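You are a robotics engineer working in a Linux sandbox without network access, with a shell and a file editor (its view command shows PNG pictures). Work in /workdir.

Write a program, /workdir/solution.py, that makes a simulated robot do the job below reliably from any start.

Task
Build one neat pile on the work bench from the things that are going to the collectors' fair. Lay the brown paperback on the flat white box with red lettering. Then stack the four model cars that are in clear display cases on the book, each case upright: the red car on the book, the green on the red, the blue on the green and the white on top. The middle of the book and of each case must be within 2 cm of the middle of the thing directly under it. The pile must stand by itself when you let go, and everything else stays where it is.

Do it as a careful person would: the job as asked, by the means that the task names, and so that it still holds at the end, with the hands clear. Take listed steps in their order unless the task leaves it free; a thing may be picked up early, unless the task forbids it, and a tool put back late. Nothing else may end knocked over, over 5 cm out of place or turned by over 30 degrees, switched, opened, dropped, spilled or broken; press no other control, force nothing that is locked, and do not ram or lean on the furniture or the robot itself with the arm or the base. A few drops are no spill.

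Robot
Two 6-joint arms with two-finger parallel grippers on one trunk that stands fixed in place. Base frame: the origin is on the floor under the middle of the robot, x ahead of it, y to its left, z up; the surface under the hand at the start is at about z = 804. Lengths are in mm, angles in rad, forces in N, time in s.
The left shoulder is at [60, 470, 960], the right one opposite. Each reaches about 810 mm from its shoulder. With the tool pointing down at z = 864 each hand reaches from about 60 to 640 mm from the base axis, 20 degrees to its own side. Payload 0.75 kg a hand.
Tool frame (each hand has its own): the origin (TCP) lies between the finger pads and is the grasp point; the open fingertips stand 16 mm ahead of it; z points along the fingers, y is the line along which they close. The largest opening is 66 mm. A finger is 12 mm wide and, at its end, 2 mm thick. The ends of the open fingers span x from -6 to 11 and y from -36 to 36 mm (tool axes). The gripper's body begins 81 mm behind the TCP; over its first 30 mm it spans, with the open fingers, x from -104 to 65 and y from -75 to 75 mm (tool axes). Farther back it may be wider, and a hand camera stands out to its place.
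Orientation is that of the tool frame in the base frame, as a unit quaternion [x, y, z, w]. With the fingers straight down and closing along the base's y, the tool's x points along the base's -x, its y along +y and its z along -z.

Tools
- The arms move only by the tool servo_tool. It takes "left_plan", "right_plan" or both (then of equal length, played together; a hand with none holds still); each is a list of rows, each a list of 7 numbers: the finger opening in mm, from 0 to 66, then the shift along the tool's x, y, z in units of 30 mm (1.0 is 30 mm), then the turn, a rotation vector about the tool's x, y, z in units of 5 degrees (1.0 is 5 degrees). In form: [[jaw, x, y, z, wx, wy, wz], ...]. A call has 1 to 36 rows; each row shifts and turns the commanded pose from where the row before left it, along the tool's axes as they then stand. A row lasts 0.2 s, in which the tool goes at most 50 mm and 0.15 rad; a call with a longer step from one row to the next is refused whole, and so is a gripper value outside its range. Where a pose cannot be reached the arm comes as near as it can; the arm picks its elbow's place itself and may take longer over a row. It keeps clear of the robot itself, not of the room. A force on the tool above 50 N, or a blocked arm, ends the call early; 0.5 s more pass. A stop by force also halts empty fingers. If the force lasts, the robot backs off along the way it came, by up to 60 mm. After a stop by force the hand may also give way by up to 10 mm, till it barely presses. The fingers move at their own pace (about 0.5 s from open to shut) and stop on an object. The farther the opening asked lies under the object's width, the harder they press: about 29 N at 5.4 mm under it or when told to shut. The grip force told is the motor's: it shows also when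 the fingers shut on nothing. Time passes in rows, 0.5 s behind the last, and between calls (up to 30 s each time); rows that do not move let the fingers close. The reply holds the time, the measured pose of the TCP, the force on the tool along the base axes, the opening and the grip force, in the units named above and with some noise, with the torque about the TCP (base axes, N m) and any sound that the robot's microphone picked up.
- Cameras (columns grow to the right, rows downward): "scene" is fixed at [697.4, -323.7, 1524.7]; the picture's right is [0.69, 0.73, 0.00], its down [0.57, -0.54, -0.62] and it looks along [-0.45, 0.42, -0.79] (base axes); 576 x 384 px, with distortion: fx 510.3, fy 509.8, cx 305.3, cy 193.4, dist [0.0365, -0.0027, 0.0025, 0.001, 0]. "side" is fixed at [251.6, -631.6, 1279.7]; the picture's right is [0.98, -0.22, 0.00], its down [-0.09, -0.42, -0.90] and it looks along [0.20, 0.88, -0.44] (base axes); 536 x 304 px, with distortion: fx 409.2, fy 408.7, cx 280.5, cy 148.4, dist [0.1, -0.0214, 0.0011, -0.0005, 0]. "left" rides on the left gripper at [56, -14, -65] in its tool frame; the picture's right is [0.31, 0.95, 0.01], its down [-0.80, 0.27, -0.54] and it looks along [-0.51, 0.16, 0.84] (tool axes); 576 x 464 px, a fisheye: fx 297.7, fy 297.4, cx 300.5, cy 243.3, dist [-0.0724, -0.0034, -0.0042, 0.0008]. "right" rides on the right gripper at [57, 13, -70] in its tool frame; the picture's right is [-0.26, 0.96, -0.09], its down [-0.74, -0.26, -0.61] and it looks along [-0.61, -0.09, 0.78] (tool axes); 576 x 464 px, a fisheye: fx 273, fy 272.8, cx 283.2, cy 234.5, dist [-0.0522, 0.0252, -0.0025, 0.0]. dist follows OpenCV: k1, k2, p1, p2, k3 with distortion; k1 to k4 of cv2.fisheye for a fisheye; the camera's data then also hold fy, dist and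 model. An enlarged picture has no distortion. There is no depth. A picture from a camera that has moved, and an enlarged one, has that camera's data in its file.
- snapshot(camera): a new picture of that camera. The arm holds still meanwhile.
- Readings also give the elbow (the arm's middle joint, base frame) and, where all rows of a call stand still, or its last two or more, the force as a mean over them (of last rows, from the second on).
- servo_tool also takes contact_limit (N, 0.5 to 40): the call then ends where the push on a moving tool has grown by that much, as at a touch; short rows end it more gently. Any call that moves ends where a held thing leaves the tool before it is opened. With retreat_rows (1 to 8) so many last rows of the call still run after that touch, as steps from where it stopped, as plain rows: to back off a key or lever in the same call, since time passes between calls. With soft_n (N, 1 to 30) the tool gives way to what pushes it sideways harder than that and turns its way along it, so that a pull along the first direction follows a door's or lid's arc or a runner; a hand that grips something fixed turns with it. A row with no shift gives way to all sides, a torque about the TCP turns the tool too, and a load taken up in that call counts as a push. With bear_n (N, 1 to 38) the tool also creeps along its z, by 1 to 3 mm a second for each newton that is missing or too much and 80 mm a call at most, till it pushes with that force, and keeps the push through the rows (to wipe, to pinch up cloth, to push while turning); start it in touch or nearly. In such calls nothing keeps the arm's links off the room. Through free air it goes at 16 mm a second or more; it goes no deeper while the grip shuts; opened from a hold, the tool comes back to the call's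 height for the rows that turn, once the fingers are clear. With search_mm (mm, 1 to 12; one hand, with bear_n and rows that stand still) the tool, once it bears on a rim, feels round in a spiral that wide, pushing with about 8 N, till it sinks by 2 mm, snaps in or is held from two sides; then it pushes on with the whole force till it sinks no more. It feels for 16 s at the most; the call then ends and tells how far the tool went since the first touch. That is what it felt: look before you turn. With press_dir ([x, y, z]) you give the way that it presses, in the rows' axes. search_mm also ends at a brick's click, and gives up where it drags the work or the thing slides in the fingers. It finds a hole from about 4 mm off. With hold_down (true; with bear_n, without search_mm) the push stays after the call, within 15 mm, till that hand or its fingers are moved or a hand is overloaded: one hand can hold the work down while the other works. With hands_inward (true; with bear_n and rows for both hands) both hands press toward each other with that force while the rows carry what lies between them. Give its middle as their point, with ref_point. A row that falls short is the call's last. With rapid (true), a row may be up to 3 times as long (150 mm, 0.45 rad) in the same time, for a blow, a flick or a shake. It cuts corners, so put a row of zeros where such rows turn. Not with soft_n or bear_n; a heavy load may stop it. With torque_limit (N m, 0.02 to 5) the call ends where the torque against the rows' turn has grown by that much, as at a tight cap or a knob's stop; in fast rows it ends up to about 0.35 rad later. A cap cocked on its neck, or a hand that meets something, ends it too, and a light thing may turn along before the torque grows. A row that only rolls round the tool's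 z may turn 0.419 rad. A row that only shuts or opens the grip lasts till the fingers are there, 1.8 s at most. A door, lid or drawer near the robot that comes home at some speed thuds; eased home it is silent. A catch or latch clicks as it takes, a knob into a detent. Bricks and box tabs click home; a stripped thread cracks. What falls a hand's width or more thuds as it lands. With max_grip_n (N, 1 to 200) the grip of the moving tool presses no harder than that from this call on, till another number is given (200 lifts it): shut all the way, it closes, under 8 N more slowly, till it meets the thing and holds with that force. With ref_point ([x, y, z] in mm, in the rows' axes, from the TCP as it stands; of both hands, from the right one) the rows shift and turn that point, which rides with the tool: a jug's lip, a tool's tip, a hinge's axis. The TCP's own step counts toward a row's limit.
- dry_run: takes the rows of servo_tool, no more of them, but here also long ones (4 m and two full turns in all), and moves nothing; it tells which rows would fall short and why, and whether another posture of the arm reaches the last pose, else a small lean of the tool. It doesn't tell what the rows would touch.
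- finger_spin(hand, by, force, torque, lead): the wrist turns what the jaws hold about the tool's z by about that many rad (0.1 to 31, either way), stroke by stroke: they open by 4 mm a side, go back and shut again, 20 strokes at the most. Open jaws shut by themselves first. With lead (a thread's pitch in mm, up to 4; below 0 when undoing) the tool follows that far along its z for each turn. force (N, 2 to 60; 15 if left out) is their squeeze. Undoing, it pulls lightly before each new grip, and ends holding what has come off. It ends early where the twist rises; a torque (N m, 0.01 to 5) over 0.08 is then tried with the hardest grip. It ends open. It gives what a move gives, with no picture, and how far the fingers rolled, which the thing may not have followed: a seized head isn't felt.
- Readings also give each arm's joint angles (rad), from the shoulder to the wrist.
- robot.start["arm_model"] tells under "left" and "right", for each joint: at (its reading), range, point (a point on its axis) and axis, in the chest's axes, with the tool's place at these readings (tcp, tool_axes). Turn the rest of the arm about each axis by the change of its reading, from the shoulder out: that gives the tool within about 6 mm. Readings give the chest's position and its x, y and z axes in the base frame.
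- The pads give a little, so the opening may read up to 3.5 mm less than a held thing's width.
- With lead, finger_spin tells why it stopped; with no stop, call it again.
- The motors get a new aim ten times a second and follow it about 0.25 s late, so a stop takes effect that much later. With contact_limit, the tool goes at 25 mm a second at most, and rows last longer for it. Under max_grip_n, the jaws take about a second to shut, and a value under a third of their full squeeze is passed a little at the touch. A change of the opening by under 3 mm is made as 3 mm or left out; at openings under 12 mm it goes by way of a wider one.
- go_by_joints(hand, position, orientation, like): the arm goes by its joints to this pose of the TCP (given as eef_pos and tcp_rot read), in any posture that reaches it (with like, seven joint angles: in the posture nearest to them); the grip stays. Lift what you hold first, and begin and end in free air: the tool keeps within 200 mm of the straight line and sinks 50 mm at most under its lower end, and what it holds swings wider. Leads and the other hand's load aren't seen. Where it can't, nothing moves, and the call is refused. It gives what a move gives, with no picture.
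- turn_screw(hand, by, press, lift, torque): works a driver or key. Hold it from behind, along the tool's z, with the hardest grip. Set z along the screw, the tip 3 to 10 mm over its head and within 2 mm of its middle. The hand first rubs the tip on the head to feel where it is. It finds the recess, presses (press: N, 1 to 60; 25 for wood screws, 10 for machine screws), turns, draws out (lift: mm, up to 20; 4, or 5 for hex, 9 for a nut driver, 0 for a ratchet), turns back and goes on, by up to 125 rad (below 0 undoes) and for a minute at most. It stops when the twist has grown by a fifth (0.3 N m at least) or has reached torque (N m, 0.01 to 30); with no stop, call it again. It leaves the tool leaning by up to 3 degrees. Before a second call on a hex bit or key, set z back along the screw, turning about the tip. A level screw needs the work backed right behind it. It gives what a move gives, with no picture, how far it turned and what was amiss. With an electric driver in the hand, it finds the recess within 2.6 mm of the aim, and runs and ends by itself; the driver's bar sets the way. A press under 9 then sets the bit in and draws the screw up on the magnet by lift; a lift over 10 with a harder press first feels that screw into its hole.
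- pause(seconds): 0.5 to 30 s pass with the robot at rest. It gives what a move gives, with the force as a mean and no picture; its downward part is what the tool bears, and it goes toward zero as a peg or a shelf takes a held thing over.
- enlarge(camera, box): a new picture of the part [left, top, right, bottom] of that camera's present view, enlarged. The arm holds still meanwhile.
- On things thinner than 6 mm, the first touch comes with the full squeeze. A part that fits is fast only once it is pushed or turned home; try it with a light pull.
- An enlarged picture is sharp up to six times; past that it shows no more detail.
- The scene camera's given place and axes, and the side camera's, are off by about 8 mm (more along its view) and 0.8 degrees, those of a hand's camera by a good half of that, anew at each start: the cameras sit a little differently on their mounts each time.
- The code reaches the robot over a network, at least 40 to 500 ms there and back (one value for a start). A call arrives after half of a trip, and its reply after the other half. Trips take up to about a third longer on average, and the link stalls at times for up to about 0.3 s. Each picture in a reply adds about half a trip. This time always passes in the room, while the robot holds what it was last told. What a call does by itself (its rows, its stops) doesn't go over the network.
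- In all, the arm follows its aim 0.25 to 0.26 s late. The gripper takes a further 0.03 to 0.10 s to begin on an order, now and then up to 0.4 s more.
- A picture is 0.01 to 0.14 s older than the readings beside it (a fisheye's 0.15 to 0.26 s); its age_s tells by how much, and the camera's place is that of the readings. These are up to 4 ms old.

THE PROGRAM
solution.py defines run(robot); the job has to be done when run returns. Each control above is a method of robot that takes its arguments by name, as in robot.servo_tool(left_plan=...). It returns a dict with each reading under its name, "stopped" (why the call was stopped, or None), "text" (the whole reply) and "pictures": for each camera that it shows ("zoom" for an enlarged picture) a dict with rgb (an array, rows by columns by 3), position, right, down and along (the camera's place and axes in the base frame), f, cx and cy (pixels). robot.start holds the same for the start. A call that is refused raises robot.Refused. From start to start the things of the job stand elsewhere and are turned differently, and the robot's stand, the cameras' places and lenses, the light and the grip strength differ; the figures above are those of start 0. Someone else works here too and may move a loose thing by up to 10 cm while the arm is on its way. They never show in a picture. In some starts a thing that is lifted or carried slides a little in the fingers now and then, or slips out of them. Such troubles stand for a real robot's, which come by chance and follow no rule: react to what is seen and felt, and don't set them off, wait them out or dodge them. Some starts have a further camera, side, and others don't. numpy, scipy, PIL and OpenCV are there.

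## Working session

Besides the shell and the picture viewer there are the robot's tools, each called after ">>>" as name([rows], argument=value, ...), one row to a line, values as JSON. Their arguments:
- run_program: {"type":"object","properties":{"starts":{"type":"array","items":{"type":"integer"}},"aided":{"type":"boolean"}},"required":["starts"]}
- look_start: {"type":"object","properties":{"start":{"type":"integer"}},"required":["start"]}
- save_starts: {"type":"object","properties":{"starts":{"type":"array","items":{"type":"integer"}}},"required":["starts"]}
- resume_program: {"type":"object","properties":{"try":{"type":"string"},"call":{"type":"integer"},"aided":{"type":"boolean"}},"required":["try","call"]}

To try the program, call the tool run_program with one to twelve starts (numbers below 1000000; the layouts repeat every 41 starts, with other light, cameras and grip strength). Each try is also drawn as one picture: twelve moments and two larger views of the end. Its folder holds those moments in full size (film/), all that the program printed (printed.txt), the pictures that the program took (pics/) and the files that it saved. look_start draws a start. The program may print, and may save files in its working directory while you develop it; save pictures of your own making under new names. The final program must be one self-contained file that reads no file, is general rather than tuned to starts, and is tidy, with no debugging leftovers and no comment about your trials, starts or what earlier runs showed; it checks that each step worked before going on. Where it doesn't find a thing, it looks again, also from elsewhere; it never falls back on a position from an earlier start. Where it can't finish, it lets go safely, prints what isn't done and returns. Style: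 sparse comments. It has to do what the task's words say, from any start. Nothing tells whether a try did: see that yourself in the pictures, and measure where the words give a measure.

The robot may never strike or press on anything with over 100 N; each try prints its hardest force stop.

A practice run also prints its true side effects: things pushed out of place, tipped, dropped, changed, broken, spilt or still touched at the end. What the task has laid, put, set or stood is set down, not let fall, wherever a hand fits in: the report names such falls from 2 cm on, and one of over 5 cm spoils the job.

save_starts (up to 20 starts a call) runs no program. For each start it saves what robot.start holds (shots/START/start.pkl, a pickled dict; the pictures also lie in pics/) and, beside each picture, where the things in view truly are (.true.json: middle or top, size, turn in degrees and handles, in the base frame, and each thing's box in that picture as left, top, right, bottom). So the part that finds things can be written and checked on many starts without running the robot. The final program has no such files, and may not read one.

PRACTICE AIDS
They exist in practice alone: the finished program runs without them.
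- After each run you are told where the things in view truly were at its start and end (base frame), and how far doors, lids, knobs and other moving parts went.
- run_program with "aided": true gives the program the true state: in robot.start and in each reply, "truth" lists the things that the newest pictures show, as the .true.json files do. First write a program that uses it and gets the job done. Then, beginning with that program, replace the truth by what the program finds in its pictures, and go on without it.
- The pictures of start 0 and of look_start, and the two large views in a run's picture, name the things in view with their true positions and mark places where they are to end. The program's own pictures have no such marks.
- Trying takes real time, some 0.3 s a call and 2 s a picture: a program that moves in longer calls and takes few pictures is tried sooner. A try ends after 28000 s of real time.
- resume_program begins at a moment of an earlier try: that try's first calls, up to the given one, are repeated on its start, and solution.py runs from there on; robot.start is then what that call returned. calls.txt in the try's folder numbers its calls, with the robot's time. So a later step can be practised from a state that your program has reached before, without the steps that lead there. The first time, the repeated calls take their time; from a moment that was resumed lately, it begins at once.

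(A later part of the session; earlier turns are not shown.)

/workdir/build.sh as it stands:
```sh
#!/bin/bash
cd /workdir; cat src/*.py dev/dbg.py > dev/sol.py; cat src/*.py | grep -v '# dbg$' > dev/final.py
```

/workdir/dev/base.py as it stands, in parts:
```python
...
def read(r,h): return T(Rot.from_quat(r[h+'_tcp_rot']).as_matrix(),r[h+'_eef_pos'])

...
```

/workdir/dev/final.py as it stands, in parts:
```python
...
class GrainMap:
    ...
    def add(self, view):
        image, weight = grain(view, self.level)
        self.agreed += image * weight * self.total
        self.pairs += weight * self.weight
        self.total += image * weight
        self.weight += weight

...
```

```bash
cd /workdir && cat src/i_job.py
```

```text
# ---------------------------------------------------------------- the job

MOST_STEPS, MOST_TROUBLES = 70, 12


class Job:
    def __init__(self, robot):
        self.arms = [Arm(robot, hand) for hand in HANDS]
        self.eyes = Eyes(robot, self.arms)
        self.world, self.stale, self.errand, self.turn = None, False, None, 0.0
        self.moves, self.regrips, self.planless = collections.Counter(), 0, 0

    @property
    def things(self):
        return self.world.things

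    def travel(self, arm, posture):
        if np.abs(arm.joints - posture).max() < 0.05:
            return
        route = joint_route(self.world, arm, arm.joints, posture)
        if route is None:
            raise Retry(f"no free way for the {arm.hand} arm")
        arm.offset, arm.way_out = arm.calibrated.copy(), []
        for q in route:
            for part in np.linspace(arm.joints, q, int(np.abs(q - arm.joints).max() / 1.1) + 2)[1:]:
                arm.swing(part)

    def park(self, *but):
        for arm in self.arms:
            if arm not in but and not arm.held:
                self.travel(arm, posture_at(arm, *PARK))

    def first_survey(self):
        views = self.eyes.first_survey()
        bench = Bench(views, self.eyes.map)
        self.world = World(bench, find_things(views, bench, {}), views, [])

    def survey(self, twist):
        """Looks at the whole bench again, with the hands turned by twist and high enough to clear the pile."""
        self.park()
        views = self.eyes.scene_tiles()
        busy = [point for arm in self.arms if arm.held for point in (*arm.chain(arm.joints)[2], self.things[arm.held[0]].centre)]
        for arm in self.arms:
            for x, y, z, lean, roll in SURVEY if not arm.held else ():
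                for rise in range(0, 161, 40):
                    q = posture_at(arm, x - rise / 4, y, z + rise, lean, roll + twist)
                    if (q is not None and all(np.linalg.norm((arm.chain(q)[0][:3, 3] - point)[:2]) > 330 for point in busy)
                            and self.world.gap(arm.chain(q)[0], hand_points(OPEN)) > 45 and joint_route(self.world, arm, arm.joints, q)):
                        self.travel(arm, q)
                        views.append(self.eyes.look(arm))
                        break
            self.park()
        held = {arm.held[0]: self.things[arm.held[0]] for arm in self.arms if arm.held}
        found = find_things(views, self.world.bench, self.things)
        if held:
            self.things.update({**found, **held})
        else:
            self.world = World(self.world.bench, found, views, self.world.failed_grasps)
        dbg("survey", *[f"{n} {t.centre}" for n, t in self.things.items()])  # dbg

    def shown(self, name, views):
        return sum(len(self.things[name].outline(view, self.things.values()).points) for view in views) >= 40

    def see(self, name, views, spread, settled=False, drops=()):
        """Updates the thing's pose if the views show enough of it; a settled thing keeps its pose unless they are clear.
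        A thing that fits them poorly is also looked for lower down, by each of the drops."""
        old, others = self.things[name], list(self.things.values())
        if not self.shown(name, views):
            return old
        thing, share = track(old, views, spread, others)
        for drop in drops:
            if share < 0.6:
                lower = track(old.at(shifted(old.pose, -drop * UP)), views, spread, others)
                thing, share = lower if lower[1] > share + 0.15 else (thing, share)
        dbg_see(self, thing, views, share)  # dbg
        if evidence(thing, share, views, self.world.bench.level) < (0.3 if settled else 0.45):
            raise Retry(f"the {name} is not where it should be")
        self.things[name] = old if settled and share < 0.7 else thing
        return self.things[name]

    def see_from(self, arm, name, spread):
        """Sees the thing from the hand alone if that picture is clear, or else together with the scene camera."""
        views = [self.eyes.look(arm)]
        with contextlib.suppress(Retry):
            if self.shown(name, views):
                return self.see(name, views, spread)
        return self.see(name, views + self.eyes.close_up(self.things[name]), spread)

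    def holds(self, arm):
        name, grip = arm.held
        return -5 < arm.width - 2 * self.things[name].half[np.argmax(np.abs(grip[:3, 1]))] < 6

    def check_hold(self, arm):
        """Brings the held thing's pose up to date, after feeling that it is still between the fingers."""
        name, grip = arm.held
        if not self.holds(arm):
            raise Retry(f"the {name} is not properly held")
        self.things[name] = self.things[name].at(arm.pose @ inverse(grip))
        return self.things[name]

    def see_held(self, arm, views):
        """Finds how the thing now sits in the fingers."""
        for _ in range(3):
            thing, tool = self.check_hold(arm), arm.pose
            rock = 1 + 15 * abs(tool[2, 1])
            turns = tool[:3, :3] * np.array([rock, 8, rock] if thing.cased else [3, 8, 2]) * DEG
            swings = np.cross(turns.T, thing.centre - apply(tool, TIP)).T
            spread = np.block([[tool[:3, :3] * [7, 1, 7], swings], [np.zeros((3, 3)), turns]])
            with contextlib.suppress(Retry):
                seen = self.see(thing.name, views, spread, drops=(18, 34) if thing.cased else ())
                arm.held = thing.name, inverse(seen.pose) @ tool
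            if np.abs(self.things[thing.name].corners - thing.corners).max() < 6:
                break

    def feel_to(self, arm, goal, free):
        """Goes to the goal, past the free length in stages, and no farther than a stage that the hand falls short of."""
        start = arm.pose
        way = goal[:3, 3] - start[:3, 3]
        length = np.linalg.norm(way)
        arm.move(between(start, goal, free / length), 6)
        arm.retrim()
        for share in np.linspace(free / length, 1, int((length - free) / 21) + 2)[1:]:
            stage = between(start, goal, share)
            arm.move(stage, 6)
            dbg("feel", difference(arm.pose, stage)[:3])  # dbg
            if difference(arm.pose, stage)[:3] @ way / length > 7:
                raise Retry("the fingers met something")

    def approach(self, plan, tilting=False):
        """Brings the hand to the ready pose, following the thing by sight; returns the way's poses as they are now."""
        arm, thing = plan.arm, plan.way_in.thing
        poses = inverse(thing.pose) @ np.array(plan.way_in.poses)
        self.travel(arm, plan.posture)
        thing = self.see(thing.name, [self.eyes.look(arm)] + self.eyes.close_up(thing), spread_of(4, 0.3 + tilting, tilting, 3))
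        arm.jaw, arm.way_out = plan.way_in.jaw, [arm.pose]
        high, low = (apply(thing.pose @ pose, hand_points(arm.jaw)[:, :3])[:, 2].min() - thing.top for pose in poses[:2])
        for share in [(high - 8) / (high - low), 1] if low < 0 and high > 25 else [1]:
            arm.move(thing.pose @ between(*poses[:2], share), 13, 2.5)
            thing = self.see_from(arm, thing.name, spread_of(3, 0.3 + 2.5 * tilting, tilting, 2))
            if np.abs(thing.corners - plan.way_in.thing.corners).max() > 12:
                raise Retry(f"the {thing.name} has moved")
        arm.move(thing.pose @ poses[1], 6, 1.3)
        return thing.pose @ poses

    def pick(self, plan):
        arm, name = plan.arm, plan.way_in.thing.name
        hover, ready, inside, shut, raised = self.approach(plan, tilting=name == "book")
        thing = self.things[name]
        arm.way_out = [ready, hover]
        self.feel_to(arm, inside, 11)
        self.see(name, [self.eyes.look(arm)], spread_of(3, 1, 0.5, 2), settled=True)
        if thing.cased:
            if np.linalg.norm(difference(arm.pose, self.things[name].pose @ plan.grip)[:3]) > 2.5:
                arm.move(self.things[name].pose @ plan.grip, 6, 2.5)
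            arm.grip(0)
            arm.held = name, inverse(self.things[name].pose) @ arm.pose
            self.check_hold(arm)
        else:
            arm.follow([between(inside, shut, t) for t in np.linspace(0.1, 1, 8)], np.linspace(60, 10, 8))
            arm.grip(0)
            arm.held = name, plan.grip
        dbg("grip", arm.width)  # dbg
        self.errand = plan._replace(way_in=plan.way_in._replace(poses=[hover, ready, inside, shut, raised]))
        self.lift(arm, raised)
        dbg("lifted", arm.width)  # dbg
        self.see_held(arm, [self.eyes.look(arm)] + self.eyes.close_up(self.check_hold(arm)))

    def lift(self, arm, raised):
        """An arm that is stretched far may rise only for a higher aim, or not at all."""
        arm.way_out = [raised]
        with contextlib.suppress(Retry):
            for extra in (0, 25):
                arm.move(shifted(raised, extra * UP), 9)
                dbg("raised", raised[2, 3] - arm.pose[2, 3])  # dbg
                if arm.pose[2, 3] > raised[2, 3] - 20:
                    return
        arm.lifts_within[self.check_hold(arm).cased] = arm.stretch(arm.pose) - 30
        self.put_back(arm)
        raise Retry(f"the {arm.hand} arm does not rise")

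    def push(self, plan):
        arm = plan.arm
        hover, ready, end, out, away = self.approach(plan)
        book = self.things["book"]
        arm.way_out = [ready, hover]
        self.feel_to(arm, end, 7)
        book = self.things["book"] = book.at(shifted(book.pose, plan.way_down.thing.centre - plan.way_in.thing.centre))
        arm.way_out = [out, away]
        self.leave([arm], book, self.things["box"])

    def clasp(self, plans):
        """Carries the book onto the box by two opposite corners, one in each hand."""
        for plan in plans:
            hover, ready, _ = self.approach(plan)
            plan.arm.way_out = [ready, hover]
        book, box = self.things["book"], self.things["box"]
        for plan in plans:
            self.feel_to(plan.arm, book.pose @ shifted(plan.grip, np.sign(plan.grip[:3, 2]) * [-2, -2, 0]), 4)
        both = Clasp(self.arms, [plan.grip for plan in plans])
        height = (plans[0].way_down.poses[0] @ inverse(plans[0].grip))[2, 3]
        _, raised, over, goal = clasp_path(book, plans[0].way_down.thing.pose, height)
        way_back = [book.pose]
        try:
            both.take_hold()
            both.lift(raised)
            way_back.insert(0, raised)
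            both.move(over, 12)
            self.things["book"], offsets = book.at(both.pose), [arm.offset.copy() for arm in self.arms]
            views = [self.eyes.look(arm) for arm in self.arms] + self.eyes.close_up(book.at(over), box)
            self.arms[0].offset, self.arms[1].offset = offsets
            book = self.see("book", views, spread_of(3, 3, 3, 2))
            box = self.see("box", [view for view in views if view.located], spread_of(3, 0.3, 0, 2), settled=True)
            goal = resting_on(book, box, yaw_of(goal))
            both.move(nudged(both.pose, difference(book.pose, shifted(goal, -3 * UP)) * [1, 1, 1, 0, 0, 1]), 4)
        except Retry:
            for pose in way_back if both.holds else ():
                both.move(pose, 8)
            raise
        finally:
            for arm, grip in zip(self.arms, both.grips):
                out = shifted(arm.pose, 6 * UP + both.pose[:3, :3] @ (np.sign(grip[:3, 2]) * [-8, -8, 0]))
                arm.way_out = [out, shifted(out, 70 * UP)]
            both.release()
        self.things["book"] = book.at(goal)
        self.leave(self.arms, book.at(goal), box)

    def leave(self, arms, thing, support):
        """Takes the hands away from the thing and sees where it and its support now are."""
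        self.stale = not thing.cased and np.linalg.norm(thing.centre - self.errand.way_in.thing.centre) > 45
        views = []
        for arm in arms:
            if not thing.cased:
                arm.move(arm.way_out.pop(0), 7)
                views.append(self.eyes.look(arm))
            arm.withdraw()
        views += [self.eyes.look(arm) for arm in arms] + self.eyes.close_up(thing, support or thing)
        self.see(thing.name, views, spread_of(5, 1.5, 0.5, 4))
        if support:
            self.see(support.name, views, spread_of(3, 0.3, 0, 2), settled=True)

    def carry(self, arm, legs):
        poses = through([arm.pose] + legs, 2)
        steps = np.linspace(0, 1, int(len(poses) / 7) + 3)[1:]
        arm.follow([poses[int(round(t * (len(poses) - 1)))] for t in steps * steps * (3 - 2 * steps)])

    def places_for(self, thing, grip):
        """(goals, support) for the held thing, from the planned place down to any that will do.
        A case that has tilted or slid far in the fingers goes back, to be taken anew."""
        planned, count = self.errand.way_down.thing, pile_count(self.things)
        tilt, depth = abs(difference(self.errand.grip, grip)[3:] @ grip[:3, 1]), thing.half[2] - apply(grip, TIP)[2]
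        if thing.cased and self.regrips < 3 and (tilt > 9 * DEG or depth < 11):
            self.regrips += 1
            yield [(0, self.errand.way_in.thing.pose)], None
        if planned.bottom < self.world.bench.level + 10:
            yield [(0, planned.pose)], None
        elif count >= PILE.index(thing.name):
            support = self.things[PILE[PILE.index(thing.name) - 1]]
            yaw = yaw_of(support.pose) + self.turn
            yield [(0, resting_on(thing, support, yaw))], support
            yield pile_goals(self.world, self.arms, thing, support), support
            yield [(abs(turn), resting_on(thing, support, yaw + turn * DEG)) for turn in (-21, -14, -7, 7, 14, 21)], support
        if thing.cased:
            yield bench_goals(self.world, self.arms, thing), None

    def deliver(self, arm):
        thing, world = self.check_hold(arm), self.world.having(slack=1)
        for goals, support in self.places_for(thing, arm.held[1]):
            for way in all_ways_down(world, [arm], thing, arm.held[1], goals, support):
                legs = route_down(world, arm, arm.joints, arm.held[1], way, 30) or route_down(world, arm, arm.joints, arm.held[1], way)
                if legs:
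                    start, arm.way_out = arm.pose, []
                    self.carry(arm, legs)
                    arm.way_out = legs[::-1] + [start]
                    return self.set_down(arm, way, support)
        self.put_back(arm)
        raise Retry(f"there is no place for the {thing.name}")

    def let_go(self, arm, shut, released, way_out):
        """Opens the hand. Round the book it sinks meanwhile, so that the lower finger lets it down;
        where that finger catches on the support, it draws back a little."""
        thing, arm.held, arm.way_out = self.things[arm.held[0]], None, way_out
        if thing.cased:
            return arm.grip(OPEN)
        arm.follow([between(shut, released, t) for t in np.linspace(0.1, 1, 10)], np.linspace(26, OPEN, 10))
        back = -6 * unit(released[:3, 2] * [1, 1, 0])
        for _ in range(2):
            dbg("sunk", arm.pose[2, 3] - released[2, 3])  # dbg
            if arm.pose[2, 3] > released[2, 3] + 9:
                released = shifted(released, back)
                arm.move(shifted(arm.pose, back + 3 * UP), 3)
                arm.move(released, 4)
        return arm.move(released, 4, 1.5)

    def put_back(self, arm):
        thing = self.things[arm.held[0]] = self.errand.way_in.thing
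        slid = thing.centre - (thing.pose @ self.errand.grip @ inverse(arm.held[1]))[:3, 3]
        hover, ready, inside, shut, raised = (shifted(pose, slid * [1, 1, thing.cased]) for pose in self.errand.way_in.poses)
        if np.linalg.norm(difference(arm.pose, raised)[:2]) > 12:
            arm.move(raised, 12)
        arm.move(shut, 6)
        self.let_go(arm, shut, inside, [ready, hover])

    def set_down(self, arm, way, support):
        name, goal = way.thing.name, way.thing.pose
        centring = nearly_placed(self.world, self.errand.way_in.thing)
        arm.offset = arm.offset if centring else arm.calibrated.copy()
        views = self.eyes.close_up(support or way.thing, self.check_hold(arm))
        landmark = name == "book" and self.see("box", views, spread_of(7, 0.3, 0, 4), settled=True)
        if not centring:
            views.insert(0, self.eyes.look(arm, landmark, [self.check_hold(arm)]))
            self.see_held(arm, views)
        if support:
            support = self.see(support.name, views, spread_of(3, 0.5, 0, 2), settled=True)
            goal = resting_on(way.thing, support, yaw_of(goal))
        ways = all_ways_down(self.world.having(slack=2), [arm], way.thing, arm.held[1], [(0, goal)], support)
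        ways = [way for way in ways if arm.trace(arm.joints, through([arm.pose] + way.poses[1:4]))]
        ways.sort(key=lambda way: end_posture(self.world.having(slack=1), arm, arm.joints, [arm.pose] + way.poses[1:4]) is None)
        if not ways:
            raise Retry(f"the {name} cannot be set down as it sits in the fingers")
        _, down, released, out, away = ways[0].poses
        arm.retrim()
        arm.move(shifted(down, 10 * UP), 8, 1.5)
        arm.move(shifted(down, -3 * UP), 3)
        dbg("down", difference(down, arm.pose)[:3])  # dbg
        self.let_go(arm, down, released, [out, away])
        self.things[name] = ways[0].thing
        self.leave([arm], ways[0].thing, support)

    def back_off(self):
        """After trouble, takes the hands out into the open, with whatever they still hold."""
        for arm, _ in itertools.product(self.arms, range(3)):
            with contextlib.suppress(Retry):
                if arm.held and not self.holds(arm):
                    arm.held = None
                if not arm.held and arm.jaw < 15:
                    arm.grip(OPEN)
                arm.withdraw()

    def step(self):
        """Does the next thing that has to be done; returns whether the pile is finished."""
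        missing = [name for name in PILE if name not in self.things]
        if missing:
            raise Retry("not found: " + ", ".join(missing))
        for arm in self.arms:
            if arm.held:
                self.deliver(arm)
                return False
        if pile_count(self.things) == len(PILE):
            self.park()
            views = self.eyes.close_up(*self.things.values())
            for name in PILE[1:]:
                self.see(name, views, spread_of(2, 0.5, 0, 2), settled=True)
            return pile_count(self.things) == len(PILE)
        plan = self.errand = next_plan(self.world.having(slack=min(self.planless / 2, 1)), self.arms, self.moves)
        dbg_plan(plan, self)  # dbg
        self.planless = 0 if plan else self.planless + 1
        if plan is None:
            raise Retry(f"no way to move the {PILE[pile_count(self.things)]}")
        self.moves["centring" if nearly_placed(self.world, plan.way_in.thing) else plan.way_in.thing.name] += 1
        self.park(*(self.arms if plan.partner else [plan.arm]))
        if plan.partner:
            self.clasp([plan, plan.partner])
        elif plan.grip is None:
            self.push(plan)
        else:
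            self.turn = yaw_of(plan.way_down.thing.pose) - yaw_of(self.things[PILE[pile_count(self.things) - 1]].pose)
            self.pick(plan)
        return False

    def work(self):
        """Returns None once the pile stands, or else the trouble that ended the work."""
        self.first_survey()
        troubles = []
        for _ in range(MOST_STEPS):
            try:
                if self.stale:
                    self.survey((0, 25, -25)[len(troubles) % 3])
                self.stale = False
                if self.step():
                    return None
            except Retry as trouble:
                dbg("RETRY", trouble)  # dbg
                print(trouble)  # dbg
                if self.errand and self.errand.grip is not None and not self.stale:
                    self.world.failed_grasps.append(self.errand.way_in.thing.pose @ self.errand.grip)
                troubles, self.stale = troubles + [str(trouble)], True
                self.back_off()
                if len(troubles) >= MOST_TROUBLES or troubles[-4:] == troubles[-1:] * 4:
                    return troubles[-1]
        return "too many steps"

    def finish(self):
        """Leaves the hands empty and away from the bench."""
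        for arm in self.arms:
            with contextlib.suppress(Retry):
                if arm.held:
                    self.put_back(arm)
        self.back_off()
        with contextlib.suppress(Retry):
            self.park()


def run(robot):
    job = Job(robot)
    trouble = job.work()
    job.finish()
    if trouble:
        print(f"Not done ({trouble}). Not on the pile:", ", ".join(PILE[max(pile_count(job.things), 1):]))
```

```bash
cd /workdir && cp -r src /tmp/src_038 && ./build.sh && awk 'length>125 {print FILENAME": "FNR": "length}' src/*.py | wc -l; awk 'length>130 && !/# dbg$/ {print FILENAME":"FNR":"length": "$0}' src/*.py; python -m pyflakes dev/final.py 2>&1 | head; python - <<'E'
import ast,re,collections
s=open('/workdir/dev/final.py').read()
t=ast.parse(s)
names=set()
for n in ast.walk(t):
    if isinstance(n,(ast.FunctionDef,ast.ClassDef)): names.add(n.name)
    if isinstance(n,ast.Name) and isinstance(n.ctx,ast.Store) and n.id.isupper(): names.add(n.id)
    if isinstance(n,ast.Attribute) and isinstance(n.ctx,ast.Store): names.add(n.attr)
loads=collections.Counter()
for n in ast.walk(t):
    if isinstance(n,ast.Name) and isinstance(n.ctx,ast.Load): loads[n.id]+=1
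    if isinstance(n,ast.Attribute) and isinstance(n.ctx,ast.Load): loads[n.attr]+=1
print([n for n in names if not loads[n]])
for f in ast.walk(t):
    if isinstance(f,ast.FunctionDef):
        st={n.id for n in ast.walk(f) if isinstance(n,ast.Name) and isinstance(n.ctx,ast.Store)}|{a.arg for a in f.args.args}
        ld={n.id for n in ast.walk(f) if isinstance(n,ast.Name) and isinstance(n.ctx,ast.Load)}
        u=st-ld-{'_','self'}
        if u: print(f.name,u)
for m in ['collections','contextlib','copy','functools','itertools','cv2','np','ndimage','cKDTree','Rotation']: print(m,loads[m],end='; ')
E
```

```text
26
src/d_arm.py:129:132:         """How far the motors' aim has to lie beyond the joints to overcome weight and friction, and to push with the fingertips."""
src/e_things.py:213:131:         merit += np.linalg.norm([ndimage.map_coordinates(s, (cells + [[[38]], [[0]]]) / 2, order=1).mean(1) for s in step], axis=0)
src/g_plan.py:42:131:         for lean, heading, roll, along, depth in itertools.product(LEANS, (0, np.pi), (0, np.pi), (0, -14, 14, -28, 28), (31, 20)):
src/g_plan.py:75:136:             out = turned_about(out, apply(out, TIP - [0, upper * OPEN / 2, 0]), np.cross(UP, way) * min(5 * DEG, (48 * DEG - tilt) / 3))
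src/g_plan.py:132:131:     return turned_about(book.pose @ grip, book.centre + reach * outward - book.half[2] * normal, angle * np.cross(normal, outward))
src/g_plan.py:189:138:     ways = (way._replace(cost=way.cost + extra) for extra, pose in goals for way in ways_down(world, arms, thing.at(pose), grip, support))
src/g_plan.py:197:137:         cost += 8 * sum(np.linalg.norm(difference(thing.pose @ grip, pose) * [1, 1, 1, 60, 60, 60]) < 25 for pose in world.failed_grasps)
src/g_plan.py:226:136:         cost = tightness(2 * world.gap(through(poses), hand_points(jaw), ["book"])) + ((lean - 35) / 40) ** 2 + (OPEN - jaw) / 15 + roll
src/g_plan.py:230:139:                     best = Plan(cost, arm, None, posture, Way(cost, poses, jaw, book), Way(0, [], jaw, book.at(shifted(book.pose, shift))))
src/g_plan.py:251:156:                 best = Plan(total, arm, touch, posture, Way(0, poses[:3], CLASP_JAW, book), Way(0, [path[2] @ touch, *poses[-3:]], OPEN, book.at(path[-1])))
src/g_plan.py:371:136:         for length, axis in itertools.product((25, -25, 60, -60, 110, -110, 170, -170), (0, 1)) if on_bench and len(pushes) < 2 else ():
src/i_job.py:48:137:                             and self.world.gap(arm.chain(q)[0], hand_points(OPEN)) > 45 and joint_route(self.world, arm, arm.joints, q)):
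src/i_job.py:269:135:                 legs = route_down(world, arm, arm.joints, arm.held[1], way, 30) or route_down(world, arm, arm.joints, arm.held[1], way)
python3.13: No module named pyflakes
['__init__', 'rx', 'run', 'wrap']
edge_merit {'pixels'}
paints {'light'}
collections 3; contextlib 7; copy 8; functools 1; itertools 17; cv2 31; np 511; ndimage 17; cKDTree 1; Rotation 4; 
```

```bash
cd /workdir && awk 'length>120 && length<=130 && !/# dbg$/ {print FILENAME":"FNR": "$0}' src/*.py; cat dev/ed.py; grep -n "rx(\|wrap(" dev/dbg.py dev/t_brief.py dev/*.py | grep -v "^dev/sol\|^dev/final" | cut -d: -f1 | sort | uniq -c
```

```text
src/c_edges.py:16:         self.points, self.ahead, self.inside, self.edge = (p[mask] for p in (self.points, self.ahead, self.inside, self.edge))
src/d_arm.py:39:         call(arms, arms[0].robot.servo_tool, **{arm.hand + "_plan": rows.tolist() for arm, rows in zip(arms, part)}, **options)
src/d_arm.py:63:         self.reading = frame(Rotation.from_quat(reply[self.hand + "_tcp_rot"]).as_matrix(), reply[self.hand + "_eef_pos"])
src/d_arm.py:84:         axes = np.array([self.sign * UP, waist[:, 1], waist[:, 1], self.sign * fore[:, 2], rolled[:, 1], self.sign * rot[:, 2]])
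src/d_arm.py:112:         both = (np.array([self.sign * waist, first, second - first, self.sign * np.arctan2(s * rot[1, 2], s * rot[0, 2]),
src/d_arm.py:113:                           s * np.arccos(np.clip(rot[2, 2], -1, 1)), self.sign * np.arctan2(s * rot[2, 1], -s * rot[2, 0])])
src/d_arm.py:136:         return load + side * (np.r_[0.0027, 0.0064, 0.0011 + 0.0041 * abs(elbow), 0.002, 0.002, 0.0028] + 0.55 * np.abs(load))
src/d_arm.py:169:         self.trim = np.clip(self.trim + self.joint_step(asked, difference(self.chain(asked)[0], self.aim), 20), -0.03, 0.03)
src/d_arm.py:199:              orientation=Rotation.from_matrix(aim[:3, :3]).as_quat().tolist(), like=np.insert(q - self.offset, 2, 0).tolist())
src/d_arm.py:288:     return np.array([[(x, s * (width / 2 + y), z) for x, y in ((low, inner), (high, inner), (high, outer), (low, outer))]
src/e_things.py:8:         size, slab, rise = {"box": ((120, 90, 30), (120, 90, 26), 0), "book": ((178, 112, 22), (178, 110.5, 21), 0)}.get(
src/e_things.py:100:                 found.append((view, outline.points / np.r_[1 + resize * x[count:], 1], pixels + normals * offsets[:, None],
src/e_things.py:176:     return ramp(red - 0.25 * light - 0.5 * yellow, 0.05, 0.2) * (np.abs(red - 0.2) < 0.26) * (np.abs(light + 0.47) < 0.45)
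src/e_things.py:306:             if share > best[1] and blend(views, apply(book.pose, rim * 0.7 + cover.slab[2] * UP), brownness).mean() > 0.35:
src/f_world.py:6:                ((-36, -26, -150), (26, 26, -108)), ((-104, -26, -150), (-36, 26, -106)), ((-32, -32, -232), (32, 32, -150)))
src/f_world.py:16:         parts += [np.linspace(a, b, n, endpoint=False).reshape(-1, 3) for a, b, n in zip(sections, sections[1:], (12, 2, 3))]
src/f_world.py:57:             self.bare, self.seen = self.bare + (good & (shadow | (view.sample(pixels, view.wood) > 0))), self.seen + good
src/f_world.py:98:         room = [above(self.across[cells], z - self.height[cells]), above(-self.bench.inset(points) - 8, z - self.bench.level),
src/g_plan.py:50:     for heading, aside, depth, roll in itertools.product(np.arange(0, 360, 15) * DEG, range(-36, 37, 12), depths, (-1, 1)):
src/g_plan.py:113:             gap = world.gap([inside, between(inside, ready, 0.5), ready, between(ready, hover, 0.4)], hand_points(OPEN), ["book"])
src/g_plan.py:143:         return [Way(cost + extra, [shifted(down, height * UP), down, down, out, shifted(backed(out, 30), 10 * UP)], OPEN, thing)
src/g_plan.py:166:         gap = world.gap([between(down, released, 0.8), released, out, between(out, away, 0.4)], hand_points(OPEN), beneath)
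src/g_plan.py:199:         entries = [way for way in ways_in(world, arms, thing, grip) if way.cost + least < budget] if least < budget else []
src/g_plan.py:214:     """The cheapest plan to slide the flat book with both fingertips, square to one of its sides; None if there is none."""
src/g_plan.py:242:         poses = [shifted(ready, 70 * UP), ready, *(np.array(path[:1] + through(path)) @ touch), out, shifted(out, 70 * UP)]
src/g_plan.py:302:         span = np.linalg.norm(wrists @ poses[:, :3, :3].transpose(0, 2, 1) + poses[:, None, :3, 3] - arm.shoulder, axis=2)
src/g_plan.py:354:         points += [end.at(pose).surface for pose in (through([start.pose, end.pose]) if plan.grip is None else [end.pose])]
src/g_plan.py:359:     """The steps that bring the book onto the box; one that lies on the bench may have to be slid into the open first."""
src/g_plan.py:400:     """Brings the book to the middle of the box: held by its very edge if possible, since a push may drag the box along."""
src/g_plan.py:432:     """A plan that moves one of the loose cases out of the way, if the thing then gets onto the support for less than cost."""
src/h_eyes.py:13:     return next(iter(arm.postures(frame(tool_rot(np.arctan2(out[1], out[0]), lean * DEG, mirror * roll * DEG), spot))), None)
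src/h_eyes.py:75:         """A picture from the hand. The arm's pose is corrected by the grain in it or, short of that, by the landmark."""
src/i_job.py:42:         busy = [point for arm in self.arms if arm.held for point in (*arm.chain(arm.joints)[2], self.things[arm.held[0]].centre)]
src/i_job.py:47:                     if (q is not None and all(np.linalg.norm((arm.chain(q)[0][:3, 3] - point)[:2]) > 330 for point in busy)
src/i_job.py:65:         """Updates the thing's pose if the views show enough of it; a settled thing keeps its pose unless they are clear.
src/i_job.py:116:         """Goes to the goal, past the free length in stages, and no farther than a stage that the hand falls short of."""
src/i_job.py:134:         thing = self.see(thing.name, [self.eyes.look(arm)] + self.eyes.close_up(thing), spread_of(4, 0.3 + tilting, tilting, 3))
src/i_job.py:136:         high, low = (apply(thing.pose @ pose, hand_points(arm.jaw)[:, :3])[:, 2].min() - thing.top for pose in poses[:2])
src/i_job.py:261:             yield [(abs(turn), resting_on(thing, support, yaw + turn * DEG)) for turn in (-21, -14, -7, 7, 14, 21)], support
src/i_job.py:297:         hover, ready, inside, shut, raised = (shifted(pose, slid * [1, 1, thing.cased]) for pose in self.errand.way_in.poses)
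src/i_job.py:317:         ways.sort(key=lambda way: end_posture(self.world.having(slack=1), arm, arm.joints, [arm.pose] + way.poses[1:4]) is None)
def edit(p,*pairs):
    p='/workdir/src/'+p; s=open(p).read()
    for x in pairs:
        if len(x)==3:
            a=s.index(x[0]); b=s.index(x[1],a+1) if x[1] else len(s); s=s[:a]+x[2]+s[b:]; continue
        assert s.count(x[0])==1,(p,x[0],s.count(x[0]))
        s=s.replace(*x)
    open(p,'w').write(s)
      1 dev/base.py
      1 dev/t_clasp.py
      1 dev/t_clasp2.py
      1 dev/t_det.py
      3 dev/t_plan.py
```

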